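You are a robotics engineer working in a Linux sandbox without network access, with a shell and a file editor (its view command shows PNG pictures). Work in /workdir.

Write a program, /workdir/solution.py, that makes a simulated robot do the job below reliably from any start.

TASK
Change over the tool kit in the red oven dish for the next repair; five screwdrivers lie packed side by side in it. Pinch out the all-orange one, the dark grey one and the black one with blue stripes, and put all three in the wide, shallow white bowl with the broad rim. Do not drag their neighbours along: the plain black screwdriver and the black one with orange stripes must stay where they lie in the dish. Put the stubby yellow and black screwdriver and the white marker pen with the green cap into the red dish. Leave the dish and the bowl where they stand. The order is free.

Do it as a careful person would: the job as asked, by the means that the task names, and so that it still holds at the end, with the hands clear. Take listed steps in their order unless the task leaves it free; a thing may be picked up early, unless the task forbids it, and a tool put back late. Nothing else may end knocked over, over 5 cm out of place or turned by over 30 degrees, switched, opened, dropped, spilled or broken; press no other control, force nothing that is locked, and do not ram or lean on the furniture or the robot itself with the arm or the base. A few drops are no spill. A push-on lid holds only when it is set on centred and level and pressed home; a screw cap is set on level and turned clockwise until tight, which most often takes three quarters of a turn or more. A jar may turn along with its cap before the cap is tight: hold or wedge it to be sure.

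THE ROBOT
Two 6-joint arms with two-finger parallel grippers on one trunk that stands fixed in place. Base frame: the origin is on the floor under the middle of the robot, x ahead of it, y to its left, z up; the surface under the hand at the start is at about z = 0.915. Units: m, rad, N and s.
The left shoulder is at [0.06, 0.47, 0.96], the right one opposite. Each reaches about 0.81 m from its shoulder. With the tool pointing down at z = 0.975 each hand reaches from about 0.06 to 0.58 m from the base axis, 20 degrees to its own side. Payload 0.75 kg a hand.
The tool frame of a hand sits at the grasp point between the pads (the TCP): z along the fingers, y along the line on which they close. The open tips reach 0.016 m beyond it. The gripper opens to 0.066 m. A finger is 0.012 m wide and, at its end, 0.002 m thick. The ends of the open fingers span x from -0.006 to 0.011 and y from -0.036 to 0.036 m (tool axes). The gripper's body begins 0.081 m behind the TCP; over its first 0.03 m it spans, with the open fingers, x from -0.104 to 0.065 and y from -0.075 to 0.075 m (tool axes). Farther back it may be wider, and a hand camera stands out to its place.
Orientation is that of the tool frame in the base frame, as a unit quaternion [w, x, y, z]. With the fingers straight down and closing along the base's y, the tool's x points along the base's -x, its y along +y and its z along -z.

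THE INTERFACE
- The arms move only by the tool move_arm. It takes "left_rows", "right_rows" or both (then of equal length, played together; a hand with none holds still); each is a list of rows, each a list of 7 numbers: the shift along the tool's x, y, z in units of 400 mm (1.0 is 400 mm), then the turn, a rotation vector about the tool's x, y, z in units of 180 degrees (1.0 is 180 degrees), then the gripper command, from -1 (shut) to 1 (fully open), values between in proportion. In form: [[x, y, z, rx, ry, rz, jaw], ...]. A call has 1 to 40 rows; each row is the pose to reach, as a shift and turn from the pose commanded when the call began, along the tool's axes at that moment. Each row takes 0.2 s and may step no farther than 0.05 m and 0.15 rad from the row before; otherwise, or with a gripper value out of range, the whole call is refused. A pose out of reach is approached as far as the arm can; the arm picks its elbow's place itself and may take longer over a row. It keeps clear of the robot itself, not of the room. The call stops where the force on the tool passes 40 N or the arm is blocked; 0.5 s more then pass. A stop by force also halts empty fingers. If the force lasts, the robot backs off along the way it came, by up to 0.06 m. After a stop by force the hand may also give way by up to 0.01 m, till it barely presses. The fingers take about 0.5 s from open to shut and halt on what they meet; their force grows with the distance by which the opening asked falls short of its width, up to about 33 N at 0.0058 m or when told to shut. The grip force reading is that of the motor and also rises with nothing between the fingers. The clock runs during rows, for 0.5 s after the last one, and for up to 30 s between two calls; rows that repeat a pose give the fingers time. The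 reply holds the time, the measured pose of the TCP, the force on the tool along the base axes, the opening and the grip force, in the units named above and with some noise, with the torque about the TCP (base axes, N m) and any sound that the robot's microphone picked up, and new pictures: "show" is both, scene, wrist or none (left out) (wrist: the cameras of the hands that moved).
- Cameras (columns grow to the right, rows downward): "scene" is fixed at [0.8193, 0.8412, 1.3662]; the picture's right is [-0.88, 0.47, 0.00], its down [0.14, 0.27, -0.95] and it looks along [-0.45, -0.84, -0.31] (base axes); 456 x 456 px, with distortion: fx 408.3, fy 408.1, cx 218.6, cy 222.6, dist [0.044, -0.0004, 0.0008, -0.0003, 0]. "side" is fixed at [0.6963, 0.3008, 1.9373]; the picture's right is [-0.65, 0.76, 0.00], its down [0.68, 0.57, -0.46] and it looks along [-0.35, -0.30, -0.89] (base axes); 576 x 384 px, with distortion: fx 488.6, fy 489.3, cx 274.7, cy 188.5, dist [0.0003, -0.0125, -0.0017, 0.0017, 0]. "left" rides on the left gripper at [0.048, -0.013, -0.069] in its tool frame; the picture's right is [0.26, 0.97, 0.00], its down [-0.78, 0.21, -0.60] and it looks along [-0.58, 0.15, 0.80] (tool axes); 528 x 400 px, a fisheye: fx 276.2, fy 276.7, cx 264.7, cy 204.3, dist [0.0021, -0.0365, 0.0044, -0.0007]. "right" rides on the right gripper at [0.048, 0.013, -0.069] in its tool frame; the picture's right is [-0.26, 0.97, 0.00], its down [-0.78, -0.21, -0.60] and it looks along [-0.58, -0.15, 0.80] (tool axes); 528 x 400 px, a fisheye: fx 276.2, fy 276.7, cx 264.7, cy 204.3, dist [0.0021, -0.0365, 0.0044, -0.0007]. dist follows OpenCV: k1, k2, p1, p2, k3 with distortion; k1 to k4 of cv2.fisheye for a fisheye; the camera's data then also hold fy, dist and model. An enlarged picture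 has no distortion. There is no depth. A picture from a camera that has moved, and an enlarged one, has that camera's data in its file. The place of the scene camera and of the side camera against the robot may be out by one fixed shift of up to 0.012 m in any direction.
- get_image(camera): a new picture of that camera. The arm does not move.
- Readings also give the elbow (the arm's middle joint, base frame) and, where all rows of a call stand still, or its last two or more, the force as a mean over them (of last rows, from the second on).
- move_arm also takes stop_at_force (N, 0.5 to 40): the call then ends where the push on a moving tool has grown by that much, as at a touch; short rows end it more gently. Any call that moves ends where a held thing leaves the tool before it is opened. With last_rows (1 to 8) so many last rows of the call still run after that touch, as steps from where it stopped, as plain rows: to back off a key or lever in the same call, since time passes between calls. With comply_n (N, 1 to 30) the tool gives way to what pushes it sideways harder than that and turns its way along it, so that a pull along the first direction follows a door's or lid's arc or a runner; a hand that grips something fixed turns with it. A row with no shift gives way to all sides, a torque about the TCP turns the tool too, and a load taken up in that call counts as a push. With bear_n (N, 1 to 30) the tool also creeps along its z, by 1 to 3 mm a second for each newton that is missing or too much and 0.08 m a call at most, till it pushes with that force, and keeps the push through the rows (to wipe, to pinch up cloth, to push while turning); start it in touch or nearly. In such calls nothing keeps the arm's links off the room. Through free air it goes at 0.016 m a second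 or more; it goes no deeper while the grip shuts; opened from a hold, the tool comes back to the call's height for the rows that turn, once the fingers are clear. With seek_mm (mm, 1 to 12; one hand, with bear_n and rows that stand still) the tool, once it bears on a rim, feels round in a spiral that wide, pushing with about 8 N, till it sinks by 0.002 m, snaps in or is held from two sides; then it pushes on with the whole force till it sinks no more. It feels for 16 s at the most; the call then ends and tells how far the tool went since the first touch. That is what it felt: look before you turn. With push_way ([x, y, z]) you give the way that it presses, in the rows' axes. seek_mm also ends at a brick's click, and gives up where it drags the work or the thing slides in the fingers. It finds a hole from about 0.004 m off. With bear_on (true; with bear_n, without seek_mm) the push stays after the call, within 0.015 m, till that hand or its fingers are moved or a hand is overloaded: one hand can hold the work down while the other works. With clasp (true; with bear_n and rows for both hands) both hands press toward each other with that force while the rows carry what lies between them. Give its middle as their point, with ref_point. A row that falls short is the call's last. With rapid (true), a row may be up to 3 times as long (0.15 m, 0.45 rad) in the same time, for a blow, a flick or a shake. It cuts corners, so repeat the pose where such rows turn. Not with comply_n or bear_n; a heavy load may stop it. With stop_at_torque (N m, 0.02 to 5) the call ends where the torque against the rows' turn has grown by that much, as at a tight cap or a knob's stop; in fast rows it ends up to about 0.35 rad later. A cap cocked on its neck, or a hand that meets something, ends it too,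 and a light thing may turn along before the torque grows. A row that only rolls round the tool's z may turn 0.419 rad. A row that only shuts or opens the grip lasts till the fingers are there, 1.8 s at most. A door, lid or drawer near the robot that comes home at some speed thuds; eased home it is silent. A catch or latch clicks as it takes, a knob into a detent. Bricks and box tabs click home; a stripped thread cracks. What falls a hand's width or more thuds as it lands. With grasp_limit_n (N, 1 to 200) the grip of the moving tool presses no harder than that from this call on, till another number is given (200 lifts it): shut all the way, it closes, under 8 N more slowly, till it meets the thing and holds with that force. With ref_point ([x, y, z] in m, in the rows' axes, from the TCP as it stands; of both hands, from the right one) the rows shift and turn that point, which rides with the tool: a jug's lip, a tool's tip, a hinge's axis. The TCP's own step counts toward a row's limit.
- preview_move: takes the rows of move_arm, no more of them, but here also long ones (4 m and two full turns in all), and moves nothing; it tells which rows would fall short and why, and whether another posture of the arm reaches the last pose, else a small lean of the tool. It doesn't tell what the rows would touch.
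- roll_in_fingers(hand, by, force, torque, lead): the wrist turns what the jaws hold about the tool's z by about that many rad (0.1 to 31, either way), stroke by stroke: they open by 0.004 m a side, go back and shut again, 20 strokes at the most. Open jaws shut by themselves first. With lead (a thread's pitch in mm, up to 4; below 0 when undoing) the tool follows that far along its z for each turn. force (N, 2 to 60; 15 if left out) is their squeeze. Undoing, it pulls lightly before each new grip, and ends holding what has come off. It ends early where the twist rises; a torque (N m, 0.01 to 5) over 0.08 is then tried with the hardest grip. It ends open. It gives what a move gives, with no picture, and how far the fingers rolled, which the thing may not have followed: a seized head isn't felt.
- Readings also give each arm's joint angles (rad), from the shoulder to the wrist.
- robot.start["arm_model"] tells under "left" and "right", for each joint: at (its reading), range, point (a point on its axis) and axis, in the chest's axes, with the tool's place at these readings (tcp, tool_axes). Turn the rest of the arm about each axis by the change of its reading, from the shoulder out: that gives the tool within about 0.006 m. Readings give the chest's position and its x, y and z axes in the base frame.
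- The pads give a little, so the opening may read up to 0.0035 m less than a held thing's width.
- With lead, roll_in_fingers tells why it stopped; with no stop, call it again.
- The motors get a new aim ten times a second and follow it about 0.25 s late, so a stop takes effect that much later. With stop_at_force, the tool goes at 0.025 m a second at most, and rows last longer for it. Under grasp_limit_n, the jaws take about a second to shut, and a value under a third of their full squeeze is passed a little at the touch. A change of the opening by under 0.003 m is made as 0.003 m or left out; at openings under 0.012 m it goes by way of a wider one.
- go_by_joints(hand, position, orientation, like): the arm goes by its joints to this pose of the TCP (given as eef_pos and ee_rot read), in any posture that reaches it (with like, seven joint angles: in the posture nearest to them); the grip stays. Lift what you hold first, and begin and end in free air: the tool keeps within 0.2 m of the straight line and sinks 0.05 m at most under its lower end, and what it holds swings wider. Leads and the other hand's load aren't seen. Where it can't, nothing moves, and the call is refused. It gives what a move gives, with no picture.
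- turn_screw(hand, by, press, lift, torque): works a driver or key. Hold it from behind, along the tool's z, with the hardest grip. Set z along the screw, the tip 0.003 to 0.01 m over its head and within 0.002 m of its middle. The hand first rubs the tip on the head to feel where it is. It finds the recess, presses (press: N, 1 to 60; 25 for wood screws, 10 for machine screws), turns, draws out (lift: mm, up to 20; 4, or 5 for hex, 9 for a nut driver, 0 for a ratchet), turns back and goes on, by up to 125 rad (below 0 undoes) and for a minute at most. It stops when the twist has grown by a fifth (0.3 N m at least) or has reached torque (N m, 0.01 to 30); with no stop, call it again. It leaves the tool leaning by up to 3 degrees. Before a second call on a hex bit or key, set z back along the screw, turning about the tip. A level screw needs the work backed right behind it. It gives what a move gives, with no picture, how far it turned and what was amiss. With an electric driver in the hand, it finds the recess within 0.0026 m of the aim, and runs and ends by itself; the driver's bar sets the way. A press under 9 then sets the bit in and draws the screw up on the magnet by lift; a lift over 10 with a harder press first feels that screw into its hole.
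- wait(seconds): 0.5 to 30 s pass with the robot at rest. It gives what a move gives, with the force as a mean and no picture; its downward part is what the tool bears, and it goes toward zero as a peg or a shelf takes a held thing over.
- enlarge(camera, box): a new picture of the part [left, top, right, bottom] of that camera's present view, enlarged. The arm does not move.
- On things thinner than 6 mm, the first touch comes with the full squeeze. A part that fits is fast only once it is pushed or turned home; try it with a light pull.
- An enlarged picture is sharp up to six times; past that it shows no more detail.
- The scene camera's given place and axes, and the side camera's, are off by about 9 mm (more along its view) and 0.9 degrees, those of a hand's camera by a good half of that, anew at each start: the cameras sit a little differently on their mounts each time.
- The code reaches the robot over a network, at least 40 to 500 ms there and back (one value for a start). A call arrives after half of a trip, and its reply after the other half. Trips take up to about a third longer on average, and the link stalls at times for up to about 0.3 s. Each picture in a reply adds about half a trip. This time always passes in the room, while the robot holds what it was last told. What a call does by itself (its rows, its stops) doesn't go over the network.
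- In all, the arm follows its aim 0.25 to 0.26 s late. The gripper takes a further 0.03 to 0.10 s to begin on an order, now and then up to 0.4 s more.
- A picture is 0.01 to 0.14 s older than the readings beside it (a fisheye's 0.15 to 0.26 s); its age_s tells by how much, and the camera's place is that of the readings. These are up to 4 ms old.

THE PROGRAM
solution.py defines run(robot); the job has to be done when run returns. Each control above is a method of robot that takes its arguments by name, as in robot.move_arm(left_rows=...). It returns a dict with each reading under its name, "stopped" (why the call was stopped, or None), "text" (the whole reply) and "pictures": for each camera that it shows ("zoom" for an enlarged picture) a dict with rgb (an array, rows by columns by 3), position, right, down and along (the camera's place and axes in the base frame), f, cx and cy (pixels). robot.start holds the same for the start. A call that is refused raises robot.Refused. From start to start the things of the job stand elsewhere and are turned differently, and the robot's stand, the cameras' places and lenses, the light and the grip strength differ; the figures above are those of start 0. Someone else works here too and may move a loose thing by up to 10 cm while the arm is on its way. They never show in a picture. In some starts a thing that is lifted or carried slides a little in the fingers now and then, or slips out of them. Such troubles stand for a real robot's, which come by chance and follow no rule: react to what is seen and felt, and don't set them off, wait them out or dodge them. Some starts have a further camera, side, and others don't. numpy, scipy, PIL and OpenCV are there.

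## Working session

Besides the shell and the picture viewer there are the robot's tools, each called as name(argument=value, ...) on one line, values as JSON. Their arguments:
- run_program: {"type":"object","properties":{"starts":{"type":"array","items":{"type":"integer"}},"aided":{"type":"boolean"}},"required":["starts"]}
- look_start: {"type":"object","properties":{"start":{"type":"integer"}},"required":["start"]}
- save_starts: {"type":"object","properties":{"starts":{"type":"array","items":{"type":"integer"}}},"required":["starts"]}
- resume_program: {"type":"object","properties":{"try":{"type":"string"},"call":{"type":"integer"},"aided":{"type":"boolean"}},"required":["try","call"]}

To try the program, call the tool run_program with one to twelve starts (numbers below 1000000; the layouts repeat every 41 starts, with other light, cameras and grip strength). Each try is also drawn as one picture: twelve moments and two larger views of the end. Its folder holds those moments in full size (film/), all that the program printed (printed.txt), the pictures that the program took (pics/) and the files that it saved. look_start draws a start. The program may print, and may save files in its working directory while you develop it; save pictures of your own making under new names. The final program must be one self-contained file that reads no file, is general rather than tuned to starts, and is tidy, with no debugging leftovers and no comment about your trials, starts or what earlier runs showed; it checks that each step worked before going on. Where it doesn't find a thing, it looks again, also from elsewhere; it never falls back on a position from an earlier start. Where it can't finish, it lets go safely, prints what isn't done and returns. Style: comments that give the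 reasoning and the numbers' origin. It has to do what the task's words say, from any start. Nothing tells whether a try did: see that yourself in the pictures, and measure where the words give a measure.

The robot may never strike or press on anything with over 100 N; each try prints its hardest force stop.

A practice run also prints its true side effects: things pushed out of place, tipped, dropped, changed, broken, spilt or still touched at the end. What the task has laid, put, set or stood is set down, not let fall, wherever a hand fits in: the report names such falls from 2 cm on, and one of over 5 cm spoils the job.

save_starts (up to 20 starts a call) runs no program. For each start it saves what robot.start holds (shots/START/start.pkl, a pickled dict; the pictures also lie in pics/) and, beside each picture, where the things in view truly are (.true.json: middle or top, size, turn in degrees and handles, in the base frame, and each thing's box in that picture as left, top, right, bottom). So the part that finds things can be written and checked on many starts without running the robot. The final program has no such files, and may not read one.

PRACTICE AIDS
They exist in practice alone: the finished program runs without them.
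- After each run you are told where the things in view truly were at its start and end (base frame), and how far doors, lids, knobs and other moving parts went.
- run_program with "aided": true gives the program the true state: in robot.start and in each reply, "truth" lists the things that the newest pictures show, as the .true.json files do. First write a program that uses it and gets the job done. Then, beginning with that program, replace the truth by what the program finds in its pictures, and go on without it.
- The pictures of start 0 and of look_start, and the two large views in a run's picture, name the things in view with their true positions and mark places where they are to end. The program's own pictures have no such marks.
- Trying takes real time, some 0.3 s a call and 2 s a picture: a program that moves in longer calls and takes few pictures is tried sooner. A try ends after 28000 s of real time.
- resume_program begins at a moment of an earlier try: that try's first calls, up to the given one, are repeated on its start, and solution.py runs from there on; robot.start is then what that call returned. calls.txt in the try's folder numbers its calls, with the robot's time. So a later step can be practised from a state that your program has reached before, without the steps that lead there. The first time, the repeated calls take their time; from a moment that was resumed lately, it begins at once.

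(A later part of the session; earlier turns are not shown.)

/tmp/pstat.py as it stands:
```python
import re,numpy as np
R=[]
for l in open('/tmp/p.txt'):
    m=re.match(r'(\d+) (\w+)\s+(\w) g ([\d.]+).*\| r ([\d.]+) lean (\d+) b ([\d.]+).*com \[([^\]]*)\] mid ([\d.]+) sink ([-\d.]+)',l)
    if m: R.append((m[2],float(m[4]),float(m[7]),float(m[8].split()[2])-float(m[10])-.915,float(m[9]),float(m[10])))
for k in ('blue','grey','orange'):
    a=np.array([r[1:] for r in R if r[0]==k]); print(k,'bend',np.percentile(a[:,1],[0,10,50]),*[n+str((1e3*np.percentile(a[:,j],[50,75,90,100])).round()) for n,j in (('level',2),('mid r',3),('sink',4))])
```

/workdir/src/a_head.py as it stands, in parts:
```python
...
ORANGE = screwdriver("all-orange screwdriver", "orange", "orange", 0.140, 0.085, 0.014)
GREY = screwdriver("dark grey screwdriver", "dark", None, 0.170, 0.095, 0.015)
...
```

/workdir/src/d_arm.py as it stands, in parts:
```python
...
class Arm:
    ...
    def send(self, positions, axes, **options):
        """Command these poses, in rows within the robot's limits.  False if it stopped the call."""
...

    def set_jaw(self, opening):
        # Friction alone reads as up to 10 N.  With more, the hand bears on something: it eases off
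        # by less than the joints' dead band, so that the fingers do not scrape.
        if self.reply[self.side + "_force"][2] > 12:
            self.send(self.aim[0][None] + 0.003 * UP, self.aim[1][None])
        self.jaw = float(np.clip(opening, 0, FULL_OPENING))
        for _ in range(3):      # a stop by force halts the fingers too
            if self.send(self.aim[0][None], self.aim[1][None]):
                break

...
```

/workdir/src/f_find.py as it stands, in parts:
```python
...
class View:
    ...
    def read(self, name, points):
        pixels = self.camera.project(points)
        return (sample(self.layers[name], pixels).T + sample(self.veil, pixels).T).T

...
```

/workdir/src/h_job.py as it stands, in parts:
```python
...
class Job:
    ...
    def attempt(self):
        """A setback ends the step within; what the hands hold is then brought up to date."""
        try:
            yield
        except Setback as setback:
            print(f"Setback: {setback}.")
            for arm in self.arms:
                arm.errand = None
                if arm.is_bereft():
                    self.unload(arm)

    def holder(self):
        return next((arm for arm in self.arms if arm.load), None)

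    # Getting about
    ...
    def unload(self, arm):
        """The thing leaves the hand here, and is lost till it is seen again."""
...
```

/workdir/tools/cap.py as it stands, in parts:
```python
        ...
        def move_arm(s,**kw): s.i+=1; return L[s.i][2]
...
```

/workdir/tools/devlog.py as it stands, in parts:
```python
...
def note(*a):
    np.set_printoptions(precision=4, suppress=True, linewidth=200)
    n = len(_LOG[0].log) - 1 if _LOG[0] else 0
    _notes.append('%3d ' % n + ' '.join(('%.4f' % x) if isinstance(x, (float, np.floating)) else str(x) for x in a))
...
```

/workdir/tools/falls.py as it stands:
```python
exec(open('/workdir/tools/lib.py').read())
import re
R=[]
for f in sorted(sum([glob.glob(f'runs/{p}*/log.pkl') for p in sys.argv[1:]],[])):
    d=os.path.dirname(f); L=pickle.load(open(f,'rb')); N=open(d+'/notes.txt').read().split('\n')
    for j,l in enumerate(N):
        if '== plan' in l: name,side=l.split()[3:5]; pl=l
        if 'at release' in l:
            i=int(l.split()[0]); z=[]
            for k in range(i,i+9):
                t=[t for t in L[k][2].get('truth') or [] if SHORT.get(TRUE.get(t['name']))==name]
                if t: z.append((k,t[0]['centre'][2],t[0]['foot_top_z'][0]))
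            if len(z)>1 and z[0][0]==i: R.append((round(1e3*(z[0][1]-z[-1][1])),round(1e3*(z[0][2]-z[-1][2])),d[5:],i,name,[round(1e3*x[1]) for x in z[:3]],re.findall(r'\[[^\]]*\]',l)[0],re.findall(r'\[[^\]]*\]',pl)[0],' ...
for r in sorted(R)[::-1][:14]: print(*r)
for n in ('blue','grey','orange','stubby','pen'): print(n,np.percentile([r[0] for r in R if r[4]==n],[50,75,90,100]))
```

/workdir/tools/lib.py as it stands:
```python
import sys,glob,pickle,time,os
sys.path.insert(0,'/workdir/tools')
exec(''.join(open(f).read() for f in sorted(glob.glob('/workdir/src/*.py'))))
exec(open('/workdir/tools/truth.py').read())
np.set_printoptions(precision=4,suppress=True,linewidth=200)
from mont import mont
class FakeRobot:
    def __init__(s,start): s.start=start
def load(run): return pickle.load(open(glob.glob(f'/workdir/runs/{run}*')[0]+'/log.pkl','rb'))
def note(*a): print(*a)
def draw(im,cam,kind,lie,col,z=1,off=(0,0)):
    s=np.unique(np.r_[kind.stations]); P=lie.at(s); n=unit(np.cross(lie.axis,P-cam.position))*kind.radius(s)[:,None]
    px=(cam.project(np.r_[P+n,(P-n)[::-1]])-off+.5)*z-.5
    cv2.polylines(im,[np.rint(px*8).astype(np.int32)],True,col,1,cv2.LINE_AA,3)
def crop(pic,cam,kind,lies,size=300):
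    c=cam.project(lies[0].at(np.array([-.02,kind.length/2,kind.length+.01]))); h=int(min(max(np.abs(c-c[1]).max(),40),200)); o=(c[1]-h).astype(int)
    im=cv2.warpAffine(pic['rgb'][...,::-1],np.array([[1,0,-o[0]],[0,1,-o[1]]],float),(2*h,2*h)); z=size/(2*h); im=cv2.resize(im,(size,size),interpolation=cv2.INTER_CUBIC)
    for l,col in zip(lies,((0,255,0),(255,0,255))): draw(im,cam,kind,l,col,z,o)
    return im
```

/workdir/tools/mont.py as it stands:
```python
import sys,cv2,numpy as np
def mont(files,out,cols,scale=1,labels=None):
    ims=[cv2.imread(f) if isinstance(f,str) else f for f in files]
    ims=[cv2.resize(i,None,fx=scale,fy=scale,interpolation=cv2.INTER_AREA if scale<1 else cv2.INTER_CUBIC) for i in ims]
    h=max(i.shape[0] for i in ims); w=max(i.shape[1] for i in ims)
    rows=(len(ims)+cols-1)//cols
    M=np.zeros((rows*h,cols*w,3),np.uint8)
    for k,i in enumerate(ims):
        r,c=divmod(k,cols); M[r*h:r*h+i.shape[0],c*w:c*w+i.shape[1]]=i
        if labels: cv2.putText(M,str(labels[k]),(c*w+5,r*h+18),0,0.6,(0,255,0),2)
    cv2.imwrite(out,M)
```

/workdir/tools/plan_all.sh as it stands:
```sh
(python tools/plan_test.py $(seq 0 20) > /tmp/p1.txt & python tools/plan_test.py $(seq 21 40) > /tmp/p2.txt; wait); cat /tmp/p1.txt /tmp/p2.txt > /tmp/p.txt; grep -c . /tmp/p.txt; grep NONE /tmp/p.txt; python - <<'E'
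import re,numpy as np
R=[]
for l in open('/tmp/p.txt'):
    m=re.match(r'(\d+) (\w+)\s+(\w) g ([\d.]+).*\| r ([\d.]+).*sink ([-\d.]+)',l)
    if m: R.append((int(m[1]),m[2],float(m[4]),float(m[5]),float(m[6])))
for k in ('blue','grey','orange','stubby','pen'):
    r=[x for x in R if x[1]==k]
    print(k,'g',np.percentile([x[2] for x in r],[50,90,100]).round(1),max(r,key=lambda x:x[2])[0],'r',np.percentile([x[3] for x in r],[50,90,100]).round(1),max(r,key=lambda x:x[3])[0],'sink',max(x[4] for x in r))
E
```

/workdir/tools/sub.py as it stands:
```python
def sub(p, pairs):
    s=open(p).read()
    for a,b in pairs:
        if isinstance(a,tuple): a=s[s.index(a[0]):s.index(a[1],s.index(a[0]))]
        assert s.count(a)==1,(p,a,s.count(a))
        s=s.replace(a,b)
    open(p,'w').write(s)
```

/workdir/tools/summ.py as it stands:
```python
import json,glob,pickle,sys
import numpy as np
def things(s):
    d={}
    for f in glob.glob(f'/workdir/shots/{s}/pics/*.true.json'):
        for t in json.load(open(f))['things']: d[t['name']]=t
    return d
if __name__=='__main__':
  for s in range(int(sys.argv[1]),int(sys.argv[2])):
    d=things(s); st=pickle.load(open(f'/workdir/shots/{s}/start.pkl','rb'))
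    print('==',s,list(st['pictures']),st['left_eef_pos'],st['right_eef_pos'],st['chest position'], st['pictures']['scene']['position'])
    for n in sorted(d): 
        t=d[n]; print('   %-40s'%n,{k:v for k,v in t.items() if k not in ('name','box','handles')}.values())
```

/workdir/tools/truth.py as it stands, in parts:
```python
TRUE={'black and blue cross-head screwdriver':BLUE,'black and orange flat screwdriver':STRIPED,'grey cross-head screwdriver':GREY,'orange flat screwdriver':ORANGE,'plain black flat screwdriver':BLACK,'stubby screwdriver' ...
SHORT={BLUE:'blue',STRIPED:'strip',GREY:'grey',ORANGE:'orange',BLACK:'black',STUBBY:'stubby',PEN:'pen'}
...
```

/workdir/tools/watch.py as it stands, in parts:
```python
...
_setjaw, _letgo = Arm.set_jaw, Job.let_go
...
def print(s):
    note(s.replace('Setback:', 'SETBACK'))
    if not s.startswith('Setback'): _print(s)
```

```bash
cd /workdir && python tools/falls.py 024 020 021 022 && time bash tools/plan_all.sh; python /tmp/pstat.py; grep orange /tmp/p.txt | cut -c1-220
```

```text
27 39 024_start306 66 orange [976, 949, 949] [ 0.9 -0.3  3. ] [-0.94  0.   -0.34] g 1.45 r 23.9
26 39 024_start319 68 orange [976, 950, 950] [-0.1  1.4  2.4] [-0.91  0.   -0.42] g 8.84 r 27.2
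25 40 024_start287 73 orange [975, 950, 950] [0.8 1.  5.7] [-0.91  0.   -0.42] g 8.84 r 20.5
25 30 024_start298 67 orange [976, 951, 951] [-0.5 -1.3  0.8] [-0.94  0.   -0.34] g 2.92 r 28.2
24 35 024_start305 79 orange [974, 950, 950] [-0.5  0.7  0.5] [-0.94  0.   -0.34] g 1.45 r 33.1
21 40 024_start314 47 grey [972, 951, 951] [ 1.5 -0.4  3. ] [-0.94  0.   -0.34] g 1.42 r 17.6
21 35 024_start300 77 orange [975, 966, 971] [1.6 0.5 2.6] [-0.94  0.   -0.34] g 1.42 r 23.3
21 31 020_start223 57 grey [974, 953, 953] [-0.9  3.5  2.9] [-0.97  0.   -0.26] g 5.26 r 26.1
20 35 022_start26 42 grey [972, 952, 952] [ 1.2 -1.7  1.9] [-0.97  0.   -0.26] g 6.79 r 22.0
20 34 021_start236 69 orange [977, 969, 957] [ 3.2 -1.   5.5] [-0.94  0.   -0.34] g 2.92 r 21.8
20 32 022_start240 80 orange [976, 970, 971] [-0.   2.   4.9] [-0.94  0.   -0.34] g 2.92 r 26.0
20 20 022_start231 77 orange [974, 954, 954] [-0.7  1.2 -4.4] [-0.94  0.   -0.34] g 6.13 r 29.8
19 36 024_start319 45 grey [972, 953, 953] [ 0.6 -0.9  0.6] [-0.94  0.   -0.34] g 1.42 r 24.3
19 32 021_start231 63 grey [972, 953, 953] [-0.7  0.1  1.2] [-0.97  0.   -0.26] g 7.29 r 20.4
blue [11.   13.25 15.5  18.  ]
grey [13. 17. 19. 21.]
orange [14.   19.25 24.5  27.  ]
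stubby [ 3.    5.25  7.   10.  ]
pen [ 3.    5.25  7.5  12.  ]
205
blue g [1.7 1.7 6.7] 26 r [13.1 20.  25.2] 26 sink 0.024
grey g [0.4 0.4 4.8] 37 r [11.3 21.9 24.2] 32 sink 0.021
orange g [ 4.8  6.3 17. ] 13 r [20.  24.  30.1] 26 sink 0.024
stubby g [ 2.2  9.2 21.4] 37 r [1.  1.3 2. ] 9 sink 0.004
pen g [1.6 2.7 5.7] 4 r [ 4.9  6.9 14.4] 37 sink 0.008
blue bend [0.38 0.42 0.51] level[33. 33. 33. 36.] mid r[50. 50. 51. 60.] sink[ 8. 17. 17. 24.]
grey bend [0.49 0.53 0.61] level[41. 41. 44. 44.] mid r[39. 39. 47. 54.] sink[ 2. 10. 11. 21.]
orange bend [0.36 0.42 0.46] level[34. 35. 36. 42.] mid r[42. 42. 42. 50.] sink[14. 16. 22. 24.]
0 orange r g 1.9 st 0.113 ax [-0.94 -0.34] op 0.025 lean 20 b 1.33| r 23.6 lean 36 b 0.42 head -109 slope -1 com [ 0.024 -0.022  0.966] mid 0.042 sink 0.016 t 2.7
1 orange r g 1.9 st 0.113 ax [-0.94 -0.34] op 0.025 lean 20 b 1.32| r 19.1 lean 36 b 0.43 head -100 slope -1 com [ 0.029 -0.007  0.965] mid 0.036 sink 0.016 t 2.9
2 orange r g 0.4 st 0.107 ax [-0.94 -0.34] op 0.025 lean 20 b 1.48| r 20.0 lean 33 b 0.46 head 170 slope 2 com [0.003 0.03  0.963] mid 0.036 sink 0.014 t 3.5
3 orange r g 4.8 st 0.108 ax [-0.91 -0.42] op 0.025 lean 24 b 1.37| r 18.1 lean 36 b 0.46 head -130 slope 2 com [ 0.015 -0.029  0.96 ] mid 0.042 sink 0.014 t 2.6
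4 orange r g 0.4 st 0.107 ax [-0.94 -0.34] op 0.025 lean 20 b 1.48| r 18.0 lean 35 b 0.48 head 180 slope 0 com [-0.012  0.03   0.963] mid 0.042 sink 0.014 t 2.7
5 orange r g 6.3 st 0.114 ax [-0.91 -0.42] op 0.025 lean 24 b 1.40| r 22.1 lean 39 b 0.47 head -109 slope -1 com [ 0.024 -0.022  0.966] mid 0.042 sink 0.016 t 3.0
6 orange r g 1.9 st 0.113 ax [-0.94 -0.34] op 0.025 lean 20 b 1.33| r 23.6 lean 36 b 0.42 head -109 slope -1 com [ 0.024 -0.022  0.966] mid 0.042 sink 0.016 t 2.9
7 orange r g 4.8 st 0.108 ax [-0.91 -0.42] op 0.025 lean 24 b 1.69| r 18.6 lean 39 b 0.54 head 170 slope -2 com [-0.007  0.032  0.966] mid 0.042 sink 0.016 t 2.5
8 orange r g 4.8 st 0.108 ax [-0.91 -0.42] op 0.025 lean 24 b 1.37| r 15.9 lean 36 b 0.46 head -130 slope 2 com [ 0.015 -0.029  0.96 ] mid 0.042 sink 0.014 t 2.5
9 orange r g 6.3 st 0.114 ax [-0.91 -0.42] op 0.025 lean 24 b 1.40| r 12.7 lean 36 b 0.55 head -120 slope 3 com [ 0.025 -0.017  0.957] mid 0.036 sink 0.008 t 2.4
10 orange r g 1.9 st 0.113 ax [-0.94 -0.34] op 0.025 lean 20 b 1.64| r 6.7 lean 31 b 0.71 head 170 slope 7 com [0.003 0.03  0.952] mid 0.036 sink 0.002 t 2.0
11 orange r g 4.8 st 0.108 ax [-0.91 -0.42] op 0.025 lean 24 b 1.37| r 18.9 lean 36 b 0.42 head -130 slope 3 com [ 0.015 -0.029  0.959] mid 0.042 sink 0.007 t 2.4
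12 orange r g 1.9 st 0.113 ax [-0.94 -0.34] op 0.025 lean 20 b 1.64| r 9.9 lean 33 b 0.63 head 170 slope 2 com [0.003 0.03  0.957] mid 0.036 sink 0.008 t 2.1
13 orange r g 17.0 st 0.104 ax [ 0.71 -0.71] op 0.025 lean 45 b 1.52| r 14.1 lean 42 b 0.66 head -140 slope 3 com [ 0.018 -0.024  0.957] mid 0.036 sink 0.008 t 2.4
14 orange r g 0.4 st 0.107 ax [-0.94 -0.34] op 0.025 lean 20 b 1.46| r 17.2 lean 33 b 0.42 head 170 slope 2 com [-0.007  0.032  0.959] mid 0.042 sink 0.008 t 2.4
15 orange r g 0.4 st 0.107 ax [-0.94 -0.34] op 0.025 lean 20 b 1.63| r 20.8 lean 36 b 0.46 head 170 slope -1 com [-0.007  0.032  0.966] mid 0.042 sink 0.016 t 2.7
16 orange r g 4.8 st 0.108 ax [-0.91 -0.42] op 0.025 lean 24 b 1.37| r 20.5 lean 36 b 0.37 head -120 slope 2 com [ 0.02  -0.026  0.96 ] mid 0.042 sink 0.015 t 2.6
17 orange r g 1.9 st 0.113 ax [-0.94 -0.34] op 0.025 lean 20 b 1.33| r 23.6 lean 36 b 0.42 head -109 slope -1 com [ 0.024 -0.022  0.966] mid 0.042 sink 0.016 t 2.9
18 orange r g 17.0 st 0.104 ax [ 0.71 -0.71] op 0.025 lean 45 b 1.52| r 18.7 lean 46 b 0.71 head -149 slope 6 com [ 0.013 -0.027  0.963] mid 0.036 sink 0.006 t 3.4
19 orange r g 1.9 st 0.113 ax [-0.94 -0.34] op 0.025 lean 20 b 1.32| r 23.7 lean 36 b 0.42 head -109 slope -1 com [ 0.024 -0.022  0.966] mid 0.042 sink 0.016 t 2.8
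20 orange r g 6.3 st 0.114 ax [-0.91 -0.42] op 0.025 lean 24 b 1.70| r 12.4 lean 36 b 0.51 head 170 slope 3 com [0.003 0.03  0.957] mid 0.036 sink 0.008 t 2.8
21 orange r g 6.3 st 0.114 ax [-0.91 -0.42] op 0.025 lean 24 b 1.40| r 22.7 lean 39 b 0.45 head -109 slope -1 com [ 0.024 -0.022  0.966] mid 0.042 sink 0.016 t 3.0
22 orange r g 4.8 st 0.108 ax [-0.91 -0.42] op 0.025 lean 24 b 1.37| r 13.0 lean 36 b 0.52 head -130 slope 3 com [ 0.022 -0.021  0.957] mid 0.036 sink 0.008 t 2.3
23 orange r g 0.4 st 0.107 ax [-0.94 -0.34] op 0.025 lean 20 b 1.58| r 14.3 lean 33 b 0.52 head 170 slope 2 com [-0.007  0.032  0.959] mid 0.042 sink 0.008 t 2.2
24 orange r g 6.3 st 0.114 ax [-0.91 -0.42] op 0.025 lean 24 b 1.40| r 12.8 lean 36 b 0.54 head -120 slope 3 com [ 0.025 -0.017  0.957] mid 0.036 sink 0.008 t 2.5
25 orange r g 1.9 st 0.113 ax [-0.94 -0.34] op 0.025 lean 20 b 1.64| r 10.5 lean 33 b 0.60 head 170 slope 2 com [0.003 0.03  0.957] mid 0.036 sink 0.008 t 2.5
26 orange l g 4.9 st 0.107 ax [-0.94 -0.34] op 0.025 lean 20 b 0.55| r 30.1 lean 38 b 0.36 head 180 slope -4 com [-0.022 -0.03   0.972] mid 0.050 sink 0.022 t 2.8
27 orange r g 4.8 st 0.108 ax [-0.91 -0.42] op 0.025 lean 24 b 1.37| r 25.5 lean 43 b 0.46 head 180 slope -6 com [-0.002  0.03   0.973] mid 0.036 sink 0.024 t 2.7
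28 orange r g 0.4 st 0.107 ax [-0.94 -0.34] op 0.025 lean 20 b 1.63| r 13.2 lean 33 b 0.57 head 170 slope 2 com [-0.007  0.032  0.959] mid 0.042 sink 0.008 t 2.2
29 orange r g 0.4 st 0.107 ax [-0.94 -0.34] op 0.025 lean 20 b 1.46| r 21.1 lean 36 b 0.46 head 160 slope -1 com [0.008 0.029 0.963] mid 0.036 sink 0.009 t 3.1
30 orange l g 5.0 st 0.107 ax [-0.94 -0.34] op 0.025 lean 20 b 0.55| r 25.6 lean 37 b 0.38 head 180 slope -2 com [-0.012 -0.03   0.968] mid 0.042 sink 0.022 t 3.1
31 orange r g 6.3 st 0.114 ax [-0.91 -0.42] op 0.025 lean 24 b 1.40| r 16.4 lean 36 b 0.53 head -109 slope 3 com [ 0.027 -0.012  0.957] mid 0.036 sink 0.007 t 2.8
32 orange r g 6.3 st 0.114 ax [-0.91 -0.42] op 0.025 lean 24 b 1.70| r 22.6 lean 40 b 0.44 head 180 slope -3 com [-0.012  0.03   0.968] mid 0.042 sink 0.022 t 2.2
33 orange r g 0.4 st 0.107 ax [-0.94 -0.34] op 0.025 lean 20 b 1.58| r 16.2 lean 33 b 0.45 head 170 slope 2 com [-0.007  0.032  0.959] mid 0.042 sink 0.008 t 2.3
34 orange r g 4.8 st 0.108 ax [-0.91 -0.42] op 0.025 lean 24 b 1.37| r 23.6 lean 43 b 0.53 head 180 slope -6 com [-0.002  0.03   0.973] mid 0.036 sink 0.024 t 2.8
35 orange r g 6.3 st 0.114 ax [-0.91 -0.42] op 0.025 lean 24 b 1.40| r 20.5 lean 38 b 0.43 head 180 slope 0 com [-0.012  0.03   0.963] mid 0.042 sink 0.014 t 2.9
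36 orange r g 1.9 st 0.113 ax [-0.94 -0.34] op 0.025 lean 20 b 1.32| r 23.7 lean 36 b 0.42 head -109 slope -1 com [ 0.024 -0.022  0.966] mid 0.042 sink 0.016 t 2.8
37 orange r g 0.4 st 0.107 ax [-0.94 -0.34] op 0.025 lean 20 b 1.25| r 20.4 lean 38 b 0.65 head -109 slope -3 com [-0.038  0.012  0.969] mid 0.045 sink 0.015 t 2.1
38 orange r g 4.8 st 0.108 ax [-0.91 -0.42] op 0.025 lean 24 b 1.37| r 26.9 lean 43 b 0.47 head -120 slope -6 com [ 0.025 -0.017  0.973] mid 0.036 sink 0.024 t 2.9
39 orange r g 6.3 st 0.114 ax [-0.91 -0.42] op 0.025 lean 24 b 1.40| r 24.0 lean 41 b 0.48 head 180 slope -5 com [-0.012  0.03   0.971] mid 0.042 sink 0.022 t 3.1
40 orange r g 4.8 st 0.108 ax [-0.91 -0.42] op 0.025 lean 24 b 1.37| r 20.8 lean 38 b 0.39 head 180 slope 0 com [-0.012  0.03   0.963] mid 0.042 sink 0.014 t 2.9
real	3m3.939s
user	5m50.623s
sys	0m4.883s
```

```bash
cd /workdir && cat tools/plan_test.py; cat /tmp/slot.py; cat tools/sub.py
```

```text
exec(open('/workdir/tools/lib.py').read())
from summ import things
for s in map(int,sys.argv[1:]):
    r=FakeRobot(pickle.load(open(f'shots/{s}/start.pkl','rb'))); arms=[Arm(r,h) for h in ('left','right')]
    dish,bowl,L=from_truth(things(s).values())
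    for kind in (BLUE,GREY,ORANGE,STUBBY,PEN):
        t0=time.time(); lie=L.pop(kind); rel=Relief(lie.at(kind.balance),partial(surface,dish,bowl,L))
        tob=kind in (BLUE,GREY,ORANGE); goal=Relief(bowl if tob else dish,partial(surface,dish,bowl,L))
        sp=bowl_spots(goal,kind,bowl,0 if kind is BLUE else 0.03,[L[k].at(k.balance) for k in TO_DISH]) if tob else dish_spots(goal,kind,dish,lie.butt)
        a,g=best_transfer(arms,rel,kind,lie,goal,sp)
        if a is None: print(s,kind.name,'NONE'); continue
        rl=best_release(a,goal,g.hold,sp)
        h=g.hold; e=h.lie(rl.position,rl.axes); ref=np.r_[bowl if tob else dish[:2],0]
        a_,f_=floor_under(goal.height_at,kind,e.at(kind.balance)[None],heading_of(e.axis)[None],36,[-80,-55,-28,0,28,55,80]); sl=np.radians(np.arange(-24,25,1)); lv=np.array([level_at(a_,f_,x)[0] for x in sl]); sink=e.at(kind.balance)[2]-lv.min(); d=direction(heading_of(e.axis),sl[lv.argmin()]); L[kind]=Lie(np.r_[e.at(kind.balance)[:2],lv.min()]-kind.balance*d,d)
        print('%d %-6s %s g %.1f st %.3f ax %s op %.3f lean %d b %.2f| r %.1f lean %d b %.2f head %d slope %d com %s mid %.3f sink %.3f t %.1f'%(s,SHORT[kind],a.side[0],g.cost,-(h.butt@h.axes[:,0]),h.axes[::2,0].round(2),g.opening,np.degrees(np.arccos(-g.axes[2,2])),a.posture_for(g.position,g.axes)[2],rl.cost,np.degrees(np.arccos(-rl.axes[2,2])),a.joints(rl.position,rl.axes)[2],np.degrees(heading_of(e.axis)),np.degrees(np.arcsin(e.axis[2])),(e.at(kind.balance)-ref).round(3),np.linalg.norm((e.at(kind.length/2)-ref)[:2]),sink,time.time()-t0))
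exec(open('/workdir/tools/lib.py').read())
if os.environ.get('PATCH'): exec(open(os.environ['PATCH']).read())
for run in sys.argv[1:]:
    L=load(run); N=open(glob.glob(f'runs/{run}*')[0]+'/notes.txt').read().split('\n')
    i=int([l for l in N if '== plan orange' in l][-1].split()[0]); i2=[int(l.split()[0]) for l in N if 'inhand' in l and int(l.split()[0])>i][0]; T={}
    for m,kw,r in L[:i+1]: T.update({t['name']:t for t in r.get('truth') or []})
    snap=[s for s in pickle.load(open(glob.glob(f'runs/{run}*')[0]+'/snap.pkl','rb')) if s['i']<=i2][-1]
    d,b,Lt=from_truth(T.values()); INV={v:k for k,v in SHORT.items()}
    S=Scene(FakeRobot(L[0][2])); S.state[24:]=np.r_[d,b] ; lies={INV[n]:Lie(*l) for n,l in snap['lies'].items()}; lies[ORANGE]=Lt[ORANGE]; S.lies=lies; S.lost=set()
    for A in S.arms: A.error=np.zeros(12)
    goal=S.relief(S.place_of(BOWL),ORANGE); spots=bowl_spots(goal,ORANGE,S.bowl,.03,[Lt[k].at(.03) for k in TO_DISH if k in Lt])
    mid=spots.butt+.07*spots.axes[:,:,0]; ax=lies[BLUE].axis; side=(mid[:,:2]-b)@np.array([-ax[1],ax[0]])
    print(run,b,[(SHORT[k],round(1e3*(lies[k].at(.05)[:2]-b)@np.array([-ax[1],ax[0]]))) for k in (BLUE,GREY)],'heading',np.degrees(heading_of(ax)).round())
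    for lab,m in (('left',(side>.02)&(mid[:,2]<.975)),('right',(side<-.02)&(mid[:,2]<.975)),('all',side<9)):
        sp=Spots(spots.butt[m],spots.axes[m],spots.cost[m]); A,g=best_transfer(S.arms,S.relief(S.place_of(ORANGE),ORANGE),ORANGE,lies[ORANGE],goal,sp)
        if A is None: print('  ',lab,m.sum(),None); continue
        r=best_release(A,goal,g.hold,sp); l=g.hold.lie(r.position,r.axes); st=strain_cost(A,r.position[None],r.axes[None])[0]; cr=crowding(goal,r.position[None],r.axes[None],r.opening)[0]
        print('  ',lab,m.sum(),'min spot %.1f'%sp.cost.min(),A.side,'g %.1f r %.1f = strain %.1f crowd %.1f spot %.1f'%(g.cost,r.cost,st,cr,r.cost-st-cr),'mid',l.at(.07).round(3),'h %.0f s %.0f'%(np.degrees(heading_of(l.axis)),np.degrees(np.arcsin(l.axis[2]))))
def sub(p, pairs):
    s=open(p).read()
    for a,b in pairs:
        if isinstance(a,tuple): a=s[s.index(a[0]):s.index(a[1],s.index(a[0]))]
        assert s.count(a)==1,(p,a,s.count(a))
        s=s.replace(a,b)
    open(p,'w').write(s)
```

```bash
cd /workdir && rm -rf keep/src_024 && cp -r src keep/src_024 && cat tools/devlog.py && cat tools/truth.py && cat tools/watch.py
```

```text
import pickle as _pickle, traceback as _tb, time as _time
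class _Logged:
    def __init__(s, robot):
        s._r = robot; s.start = robot.start; s.Refused = robot.Refused
        s.log = [('start', {}, robot.start)]
    def __getattr__(s, name):
        f = getattr(s._r, name)
        def call(**kw):
            r = f(**kw); s.log.append((name, kw, r))
            if r.get('stopped'): note('STOP', name, r['stopped'])
            return r
        return call
_notes = []
_LOG = [None]
def note(*a):
    np.set_printoptions(precision=4, suppress=True, linewidth=200)
    n = len(_LOG[0].log) - 1 if _LOG[0] else 0
    _notes.append('%3d ' % n + ' '.join(('%.4f' % x) if isinstance(x, (float, np.floating)) else str(x) for x in a))
_run = run
def run(robot):
    r = _LOG[0] = _Logged(robot); t0 = _time.process_time()
    try:
        _run(r)
    except Exception:
        note(_tb.format_exc()); print('CRASH', _tb.format_exc()[-400:])
    note('cpu', _time.process_time() - t0)
    open('notes.txt', 'w').write('\n'.join(_notes) + '\n')
    _pickle.dump(r.log, open('log.pkl', 'wb'))
TRUE={'black and blue cross-head screwdriver':BLUE,'black and orange flat screwdriver':STRIPED,'grey cross-head screwdriver':GREY,'orange flat screwdriver':ORANGE,'plain black flat screwdriver':BLACK,'stubby screwdriver':STUBBY,'marker pen':PEN}
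SHORT={BLUE:'blue',STRIPED:'strip',GREY:'grey',ORANGE:'orange',BLACK:'black',STUBBY:'stubby',PEN:'pen'}
def from_truth(ts):
    dish=bowl=None; L={}
    for t in ts:
        if t['name']=='oven dish': dish=np.r_[t['centre'][:2],np.radians(t['yaw'])]
        if t['name']=='pasta bowl': bowl=np.array(t['centre'][:2])
        if t['name'] in TRUE:
            k=TRUE[t['name']]; a=direction(np.radians(t['yaw'])); L[k]=Lie(np.array(t['centre'])-a*k.length/2,a)
    return dish,bowl,L


_T = {}
def _report(S, arm, tag):
    ts = arm.reply.get('truth')
    s = f'{tag} {arm.side[0]} z={arm.read[0][2]:.3f} err={np.round(np.r_[rotvec(arm.pose[1] @ arm.read[1].T), arm.pose[0] - arm.read[0]] * 1e3).astype(int)} lost={[SHORT.get(k, k.name[:5]) for k in S.lost]}'
    s += ' rims %.2f %.2f' % (S.seen.get(DISH, 0), S.seen.get(BOWL, 0))
    if S.across: s += ' across %s' % [SHORT[k] for k in S.across]
    seen = {k: v for k, v in S.seen.items() if k in SHORT}
    if ts:
        _T.update({t['name']: t for t in ts}); d, b, _ = from_truth(_T.values()); Lt = from_truth(ts)[2]
        if d is not None and S.place_of(DISH) is not None:
            dd = S.dish.copy(); dd[2] = d[2] + wrap(2 * (dd[2] - d[2])) / 2
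            def off(p, q): return np.round(1e3 * np.r_[in_dish_axes(dd, p) - in_dish_axes(d, q), (p - q)[2:]]).astype(int)
            if b is not None and S.place_of(BOWL) is not None: s += ' bowl%s' % off(S.bowl, b)
            for k, sc in seen.items():
                if k in Lt: s += ' %s %.2f%s' % (SHORT[k], sc, off(S.lies[k].at(k.length / 2), Lt[k].at(k.length / 2)))
                else: s += ' %s %.2f?' % (SHORT[k], sc)
            if arm.load in Lt: s += ' HELD%s' % off(arm.hold.lie(*arm.pose).at(arm.load.length / 2), Lt[arm.load].at(arm.load.length / 2)) + ' slope %.0f tilt %s' % (np.degrees(np.arcsin(arm.hold.lie(*arm.pose).axis[2])), [t.get('tilt') for t in ts if TRUE.get(t['name']) is arm.load][0])
    else: s += ' ' + ' '.join('%s %.2f' % (SHORT[k], sc) for k, sc in seen.items())
    note(s)
def _after(owner, name, f):
    g = owner[name] if isinstance(owner, dict) else getattr(owner, name)
    def w(*a, **k):
        r = g(*a, **k); f(r, *a); return r
    if isinstance(owner, dict): owner[name] = w
    else: setattr(owner, name, w)
def _studied(v, S, arm, picture): S._arm = arm; _report(S, arm, 'look')
_after(Scene, 'study', _studied)
_after(Scene, 'seek', lambda r, S, view, kinds: kinds and _report(S, S._arm, 'seek'))
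def _q(arm, m): return arm.posture_for(m.position, m.axes)[2:].round(2)
_after(globals(), 'best_transfer', lambda r, arms, src, kind, *a: r[0] and note('== plan', SHORT[kind], r[0].side, r[1].cost, r[1].hold.axes[:, 0].round(2), r[1].hold.butt.round(3), r[1].axes[:, 2].round(2), _q(*r)))
_after(Job, 'aim_again', lambda r, J, arm, kind, g: note('again', kind in J.scene.seen, r.cost, ((r.position - g.position) * 1e3).round(1)))
_after(Job, 'plan_release', lambda r, J, arm, *a: note('release', r.cost, r.position, r.axes[:, 2].round(2), _q(arm, r)))
_after(Pattern, 'in_fingers', lambda r, P, view, pose, h: note('inhand', 0, np.degrees(rotvec(r.axes @ h.axes.T)[1]), ((r.butt - h.butt) * 1e3).round(1)))
_setjaw, _letgo = Arm.set_jaw, Job.let_go
def _wjaw(arm, opening):
    if opening == 0: note('at grasp', ((arm.pose[0] - arm.errand.position) * 1e3).round(1), 'F', arm.reply[arm.side + '_force'][2])
    _setjaw(arm, opening)
    if opening == 0: note('shut', arm.opening, arm.errand.hold.width, arm.reply[arm.side + '_grip_force'])
def _wletgo(J, arm, opening):
    if arm.errand: note('at release', ((arm.pose[0] - arm.errand.position) * 1e3).round(1), 'F', arm.reply[arm.side + '_force'][2])
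    _letgo(J, arm, opening)
Arm.set_jaw, Job.let_go = _wjaw, _wletgo
_print = print
def print(s):
    note(s.replace('Setback:', 'SETBACK'))
    if not s.startswith('Setback'): _print(s)
```

```bash
cd /workdir && python - <<'E'
import sys; sys.path.insert(0,'tools')
from sub import sub
sub('src/d_arm.py',[
("    def set_jaw(self, opening):\n", "    def set_jaw(self, opening, squeeze=200):\n        \"\"\"Open or shut the fingers, pressing no harder than squeeze (N; 200 means no limit).\"\"\"\n"),
("            if self.send(self.aim[0][None], self.aim[1][None]):\n","            if self.send(self.aim[0][None], self.aim[1][None], grasp_limit_n=squeeze):\n"),
])
sub('src/h_job.py',[
("""        self.unload(arm)
        arm.set_jaw(opening)
""","""        self.unload(arm)
        # A squeeze of 2 N still bears the weight, but lets a handle swing down till it rests.
        arm.set_jaw(0, squeeze=2)
        arm.set_jaw(opening)
"""),
])
sub('tools/watch.py',[
("""def _wjaw(arm, opening):
""","""def _wjaw(arm, opening, squeeze=200):
    if squeeze < 200:
        _setjaw(arm, opening, squeeze); note('loosened', arm.opening, arm.reply[arm.side + '_grip_force']); return
"""),
])
E
tools/build.sh tools/truth.py tools/watch.py tools/devlog.py
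```

```text
1885 solution.py
```

run_program(starts=[287,306,319], aided=true)

```text
start 287: the program ran to its end; ended at 287 s after 141 calls; force stops 0; side effects: none; picture: runs/025_start287/film.png
truly, at the start (base frame, m): grey cross-head screwdriver middle [0.432, -0.07, 0.936], turned -90.0 degrees; pasta bowl middle [0.67, -0.08, 0.937], turned -90.0 degrees; black and blue cross-head screwdriver middle [0.5, -0.08, 0.937], turned -90.0 degrees; orange flat screwdriver middle [0.397, -0.065, 0.935], turned -90.0 degrees; stubby screwdriver middle [0.589, -0.304, 0.931], turned 156.0 degrees; oven dish middle [0.43, -0.08, 0.945], turned -90.0 degrees; marker pen middle [0.357, 0.218, 0.924], turned 66.0 degrees; plain black flat screwdriver middle [0.362, -0.07, 0.936], turned -90.0 degrees; black and orange flat screwdriver middle [0.466, -0.078, 0.935], turned -90.0 degrees; long cross-head screwdriver middle [0.578, 0.563, 0.928], turned -87.0 degrees; probe thermometer middle [0.625, 0.555, 0.923], turned -90.0 degrees
truly, at the end (base frame, m): grey cross-head screwdriver middle [0.63, -0.103, 0.952], turned -119.0 degrees; pasta bowl middle [0.669, -0.081, 0.937], turned -90.0 degrees; black and blue cross-head screwdriver middle [0.648, -0.13, 0.954], turned -119.0 degrees; orange flat screwdriver middle [0.682, -0.129, 0.95], turned -119.0 degrees; stubby screwdriver middle [0.405, -0.143, 0.935], turned -102.0 degrees; oven dish middle [0.43, -0.08, 0.945], turned -90.0 degrees; marker pen middle [0.39, -0.029, 0.93], turned -105.0 degrees; long cross-head screwdriver middle [0.578, 0.563, 0.928], turned -87.0 degrees
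truly, parts that move: centre right drawer slides from 0 (shut) to 420 (open) mm: 0 at the start, 0 to 0 on the way, 0 at the end; multimeter dial turns from -60 (shut) to 60 (open) degrees: -60 at the start, -60 to -60 on the way, -60 at the end; centre left drawer slides from 0 (shut) to 420 (open) mm: 0 at the start, 0 to 0 on the way, 0 at the end

start 306: the program ran to its end; ended at 255 s after 127 calls; force stops 0; side effects: none; picture: runs/025_start306/film.png
truly, at the start (base frame, m): grey cross-head screwdriver middle [0.432, -0.07, 0.936], turned -90.0 degrees; pasta bowl middle [0.67, -0.08, 0.937], turned -90.0 degrees; black and blue cross-head screwdriver middle [0.5, -0.08, 0.937], turned -90.0 degrees; orange flat screwdriver middle [0.397, -0.065, 0.935], turned -90.0 degrees; stubby screwdriver middle [0.628, -0.323, 0.931], turned -132.0 degrees; oven dish middle [0.43, -0.08, 0.945], turned -90.0 degrees; marker pen middle [0.324, 0.241, 0.924], turned -173.0 degrees; plain black flat screwdriver middle [0.362, -0.07, 0.936], turned -90.0 degrees; black and orange flat screwdriver middle [0.466, -0.078, 0.935], turned -90.0 degrees; multimeter dial middle [0.629, 0.22, 0.95], turned to -60.0 degrees (shut -60.0, open 60.0); red probe middle [0.639, 0.145, 0.921], turned -180.0 degrees
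truly, at the end (base frame, m): grey cross-head screwdriver middle [0.632, -0.106, 0.952], turned -115.0 degrees; pasta bowl middle [0.67, -0.081, 0.937], turned -90.0 degrees; black and blue cross-head screwdriver middle [0.655, -0.128, 0.953], turned -114.0 degrees; orange flat screwdriver middle [0.686, -0.131, 0.951], turned -115.0 degrees; stubby screwdriver middle [0.417, -0.141, 0.935], turned 108.0 degrees; oven dish middle [0.43, -0.08, 0.945], turned -90.0 degrees; marker pen middle [0.432, -0.031, 0.93], turned -90.0 degrees; long cross-head screwdriver middle [0.578, 0.563, 0.928], turned -87.0 degrees
truly, parts that move: multimeter dial turns from -60 (shut) to 60 (open) degrees: -60 at the start, -60 to -60 on the way, -60 at the end; centre right drawer slides from 0 (shut) to 420 (open) mm: 0 at the start, 0 to 0 on the way, 0 at the end; centre left drawer slides from 0 (shut) to 420 (open) mm: 0 at the start, 0 to 0 on the way, 0 at the end

start 319: the program ran to its end; ended at 282 s after 133 calls; force stops 0; side effects: none; picture: runs/025_start319/film.png
truly, at the start (base frame, m): grey cross-head screwdriver middle [0.382, -0.12, 0.936], turned -90.0 degrees; pasta bowl middle [0.73, -0.143, 0.937], turned -84.0 degrees; black and blue cross-head screwdriver middle [0.45, -0.13, 0.937], turned -90.0 degrees; orange flat screwdriver middle [0.347, -0.115, 0.935], turned -90.0 degrees; stubby screwdriver middle [0.701, -0.315, 0.931], turned -28.0 degrees; oven dish middle [0.38, -0.13, 0.945], turned -90.0 degrees; marker pen middle [0.404, 0.236, 0.924], turned -63.0 degrees; plain black flat screwdriver middle [0.312, -0.12, 0.936], turned -90.0 degrees; black and orange flat screwdriver middle [0.416, -0.128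, 0.935], turned -90.0 degrees; long cross-head screwdriver middle [0.528, 0.513, 0.928], turned -87.0 degrees; probe thermometer middle [0.575, 0.505, 0.923], turned -90.0 degrees; teaspoon middle [0.56, 0.72, 0.922], turned -2.0 degrees; black probe middle [0.589, 0.245, 0.921], turned 180.0 degrees
truly, at the end (base frame, m): grey cross-head screwdriver middle [0.678, -0.168, 0.953], turned 172.0 degrees; pasta bowl middle [0.729, -0.143, 0.937], turned -84.0 degrees; black and blue cross-head screwdriver middle [0.674, -0.137, 0.954], turned 173.0 degrees; orange flat screwdriver middle [0.699, -0.11, 0.949], turned 174.0 degrees; stubby screwdriver middle [0.361, -0.168, 0.935], turned 90.0 degrees; oven dish middle [0.38, -0.13, 0.945], turned -90.0 degrees; marker pen middle [0.35, -0.089, 0.93], turned -105.0 degrees; long cross-head screwdriver middle [0.528, 0.513, 0.928], turned -87.0 degrees; probe thermometer middle [0.575, 0.505, 0.923], turned -90.0 degrees; plain black flat screwdriver middle [0.304, -0.12, 0.934], turned -90.0 degrees; black and orange flat screwdriver middle [0.408, -0.128, 0.933], turned -90.0 degrees; black probe middle [0.589, 0.245, 0.921], turned 180.0 degrees; multimeter dial middle [0.579, 0.17, 0.95], turned to -60.0 degrees (shut -60.0, open 60.0)
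truly, parts that move: multimeter dial turns from -60 (shut) to 60 (open) degrees: -60 at the start, -60 to -60 on the way, -60 at the end
```

```bash
cd /workdir && python tools/falls.py 025; grep -h -E "loosened|shut|at release|SETBACK" runs/025_start287/notes.txt; python - <<'E'
exec(open('/workdir/tools/lib.py').read())
for run in ('025_start287','025_start306','025_start319'):
    L=load(run)
    for i,(m,kw,r) in enumerate(L):
        if kw.get('grasp_limit_n')==2:
            out=[]
            for k in range(i-1,i+3):
                rr=L[k][2]; side='left' if 'left_rows' in kw else 'right'
                out.append((round(rr['time_s'],1),rr[side+'_opening'],rr[side+'_grip_force'],{SHORT[TRUE[t['name']]]:round(t['centre'][2]*1e3) for t in rr.get('truth') or [] if TRUE.get(t['name']) in (ORANGE,GREY)}))
            print(run,i,out)
E
```

```text
27 38 025_start319 69 orange [976, 974, 949] [0.8 0.2 1.6] [-0.91  0.   -0.42] g 10.3 r 27.8
21 38 025_start306 67 orange [972, 964, 951] [ 1.7 -0.8  4.6] [-0.94  0.   -0.34] g 1.42 r 22.8
17 28 025_start319 21 blue [971, 968, 954] [ 1.  -0.7  4. ] [-0.94  0.   -0.34] g 4.71 r 20.9
16 36 025_start319 46 grey [969, 962, 953] [-0.1  1.  -2.9] [-0.94  0.   -0.34] g 1.42 r 22.8
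15 22 025_start287 77 orange [965, 962, 950] [-1.   1.4  2.5] [-0.91  0.   -0.42] g 8.84 r 19.1
14 26 025_start306 44 grey [966, 964, 952] [ 1.7 -0.6  4.8] [-0.94  0.   -0.34] g 1.42 r 11.3
12 30 025_start287 28 blue [966, 963, 954] [ 0.6 -0.7  1. ] [-0.94  0.   -0.34] g 3.25 r 14.9
10 26 025_start287 51 grey [962, 957, 952] [ 1.4 -1.3 -1.7] [-0.94  0.   -0.34] g 1.42 r 14.5
10 6 025_start319 120 pen [940, 936, 930] [0.3 0.4 1.1] [ 0.91 -0.    0.42] g 1.62 r 8.46
10 2 025_start287 129 pen [940, 939, 930] [-1.8  1.2 -2.3] [ 0.91 -0.    0.42] g 1.62 r 7.87
6 9 025_start287 104 stubby [941, 939, 935] [-1.6  0.1 -0.7] [-0.94  0.   -0.34] g 1.42 r 2.11
5 14 025_start306 20 blue [958, 957, 953] [-0.2 -2.  -0.8] [-0.94  0.   -0.34] g 5.73 r 10.2
3 6 025_start319 93 stubby [938, 937, 935] [ 0.3 -0.2  0.8] [ 0.82 -0.    0.57] g 7.93 r 1.12
2 7 025_start306 92 stubby [937, 937, 935] [-1.7  0.3 -2.5] [-0.91  0.   -0.42] g 1.62 r 1.05
blue [12.  14.5 16.  17. ]
grey [14.  15.  15.6 16. ]
orange [21.  24.  25.8 27. ]
stubby [3.  4.5 5.4 6. ]
pen [10. 10. 10. 10.]
 21 shut 0.0041 0.0052 33.0000
 28 at release [ 0.6 -0.7  1. ] F 6.4000
 29 loosened 0.0050 2.9000
 44 shut 0.0041 0.0052 33.0000
 51 at release [ 1.4 -1.3 -1.7] F 6.4000
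 52 loosened 0.0050 3.6000
 67 shut 0.0041 0.0052 33.5000
 77 at release [-1.   1.4  2.5] F -6.2000
 78 loosened 0.0050 4.1000
 95 shut 0.0267 0.0320 33.6000
104 at release [-1.6  0.1 -0.7] F 5.4000
105 loosened 0.0276 4.6000
121 shut 0.0155 0.0170 32.9000
129 at release [-1.8  1.2 -2.3] F 6.1000
130 loosened 0.0164 4.0000
025_start287 29 [(64.0, 0.0041, 32.8, {'grey': 934, 'orange': 933}), (65.4, 0.005, 2.9, {'grey': 934, 'orange': 933}), (66.5, 0.0171, 0.1, {'grey': 934, 'orange': 933}), (68.0, 0.0171, 0.1, {'grey': 934, 'orange': 933})]
025_start287 52 [(108.5, 0.0043, 32.6, {'grey': 962, 'orange': 933}), (109.9, 0.005, 3.6, {'grey': 957, 'orange': 933}), (111.0, 0.0167, 0.1, {'grey': 952, 'orange': 933}), (112.3, 0.0169, 0.0, {'grey': 952, 'orange': 933})]
025_start287 78 [(155.7, 0.0043, 32.7, {'grey': 952, 'orange': 965}), (157.1, 0.005, 4.1, {'grey': 952, 'orange': 962}), (158.2, 0.0169, 0.3, {'grey': 952, 'orange': 950}), (159.6, 0.0169, 0.0, {'grey': 952, 'orange': 950})]
025_start287 105 [(209.6, 0.0267, 32.8, {'grey': 952, 'orange': 950}), (211.0, 0.0276, 4.6, {'grey': 952, 'orange': 950}), (212.1, 0.0435, 0.2, {'grey': 952, 'orange': 950}), (213.4, 0.0435, 0.1, {'grey': 952, 'orange': 950})]
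025_start287 130 [(260.9, 0.0155, 32.5, {'grey': 952, 'orange': 950}), (261.8, 0.0164, 4.0, {'grey': 952, 'orange': 950}), (263.3, 0.0294, 0.1, {'grey': 952, 'orange': 950}), (264.6, 0.0294, 0.1, {'grey': 952, 'orange': 950})]
025_start306 21 [(48.0, 0.0042, 32.9, {'grey': 934, 'orange': 933}), (49.4, 0.0051, 4.5, {'grey': 934, 'orange': 933}), (50.5, 0.0171, 0.0, {'grey': 934, 'orange': 933}), (51.9, 0.0171, 0.1, {'grey': 934, 'orange': 933})]
025_start306 45 [(96.0, 0.0042, 32.9, {'grey': 966, 'orange': 933}), (97.4, 0.0048, 3.3, {'grey': 964, 'orange': 933}), (98.5, 0.0168, 0.1, {'grey': 952, 'orange': 933}), (100.1, 0.0168, 0.0, {'grey': 952, 'orange': 933})]
025_start306 68 [(140.2, 0.0042, 32.8, {'grey': 952, 'orange': 972}), (141.6, 0.0051, 2.7, {'grey': 952, 'orange': 964}), (142.6, 0.0171, 0.0, {'grey': 952, 'orange': 951}), (144.1, 0.0171, 0.0, {'grey': 952, 'orange': 951})]
025_start306 93 [(190.0, 0.0267, 32.9, {'grey': 952, 'orange': 951}), (190.9, 0.0276, 4.0, {'grey': 952, 'orange': 951}), (191.9, 0.0435, 0.1, {'grey': 952, 'orange': 951}), (193.2, 0.0435, 0.1, {'grey': 952, 'orange': 951})]
025_start306 115 [(228.7, 0.0156, 32.5, {'grey': 952, 'orange': 951}), (229.6, 0.0165, 3.9, {'grey': 952, 'orange': 951}), (230.6, 0.0294, 0.0, {'grey': 952, 'orange': 951}), (231.9, 0.0294, 0.0, {'grey': 952, 'orange': 951})]
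025_start319 22 [(54.2, 0.004, 33.4, {'grey': 934, 'orange': 933}), (55.6, 0.005, 3.3, {'grey': 934, 'orange': 933}), (56.6, 0.0169, 0.0, {'grey': 934, 'orange': 933}), (58.2, 0.0169, 0.1, {'grey': 934, 'orange': 933})]
025_start319 47 [(106.1, 0.0043, 33.5, {'grey': 969, 'orange': 933}), (107.0, 0.005, 4.1, {'grey': 962, 'orange': 933}), (107.8, 0.0169, 0.5, {'grey': 953, 'orange': 933}), (109.3, 0.0169, 0.2, {'grey': 953, 'orange': 933})]
025_start319 70 [(155.7, 0.0043, 33.2, {'grey': 953, 'orange': 976}), (157.1, 0.005, 3.8, {'grey': 953, 'orange': 974}), (157.9, 0.0171, 0.1, {'grey': 953, 'orange': 949}), (159.3, 0.0171, 0.0, {'grey': 953, 'orange': 949})]
025_start319 94 [(204.4, 0.0274, 32.5, {'grey': 953, 'orange': 949}), (205.8, 0.0283, 4.0, {'grey': 953, 'orange': 949}), (206.8, 0.0443, 0.1, {'grey': 953, 'orange': 949}), (208.1, 0.0443, 0.0, {'grey': 953, 'orange': 949})]
025_start319 121 [(254.9, 0.0155, 33.0, {'grey': 953, 'orange': 949}), (256.2, 0.0164, 5.2, {'grey': 953, 'orange': 949}), (257.3, 0.0293, 0.1, {'grey': 953, 'orange': 949}), (258.5, 0.0293, 0.0, {'grey': 953, 'orange': 949})]
```

```bash
cd /workdir && grep -n "^ *6[7-9]\|^ *7[01]" runs/025_start319/calls.txt | cut -c1-200; cat > solution.py <<'E'
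def run(robot):
    def z(r): return [(round(t['centre'][2]*1e3), round(t['foot_top_z'][0]*1e3)) for t in r.get('truth') or [] if t['name']=='orange flat screwdriver']
    print(z(robot.start))
    r = robot.move_arm(right_rows=[[0]*6+[-1]], grasp_limit_n=1); print(r['time_s'], r['right_opening'], r['right_grip_force'], z(r))
    for i in range(5):
        r = robot.move_arm(right_rows=[[0]*6+[-1]]); print(r['time_s'], r['right_opening'], r['right_grip_force'], z(r))
    r = robot.move_arm(right_rows=[[0]*6+[-0.48]], grasp_limit_n=200); print(r['time_s'], r['right_opening'], r['right_grip_force'], z(r))
E
```

```text
67:67 153.0 s move_arm
68:68 154.2 s move_arm
69:69 155.7 s move_arm
70:70 157.1 s move_arm
71:71 157.9 s move_arm
```

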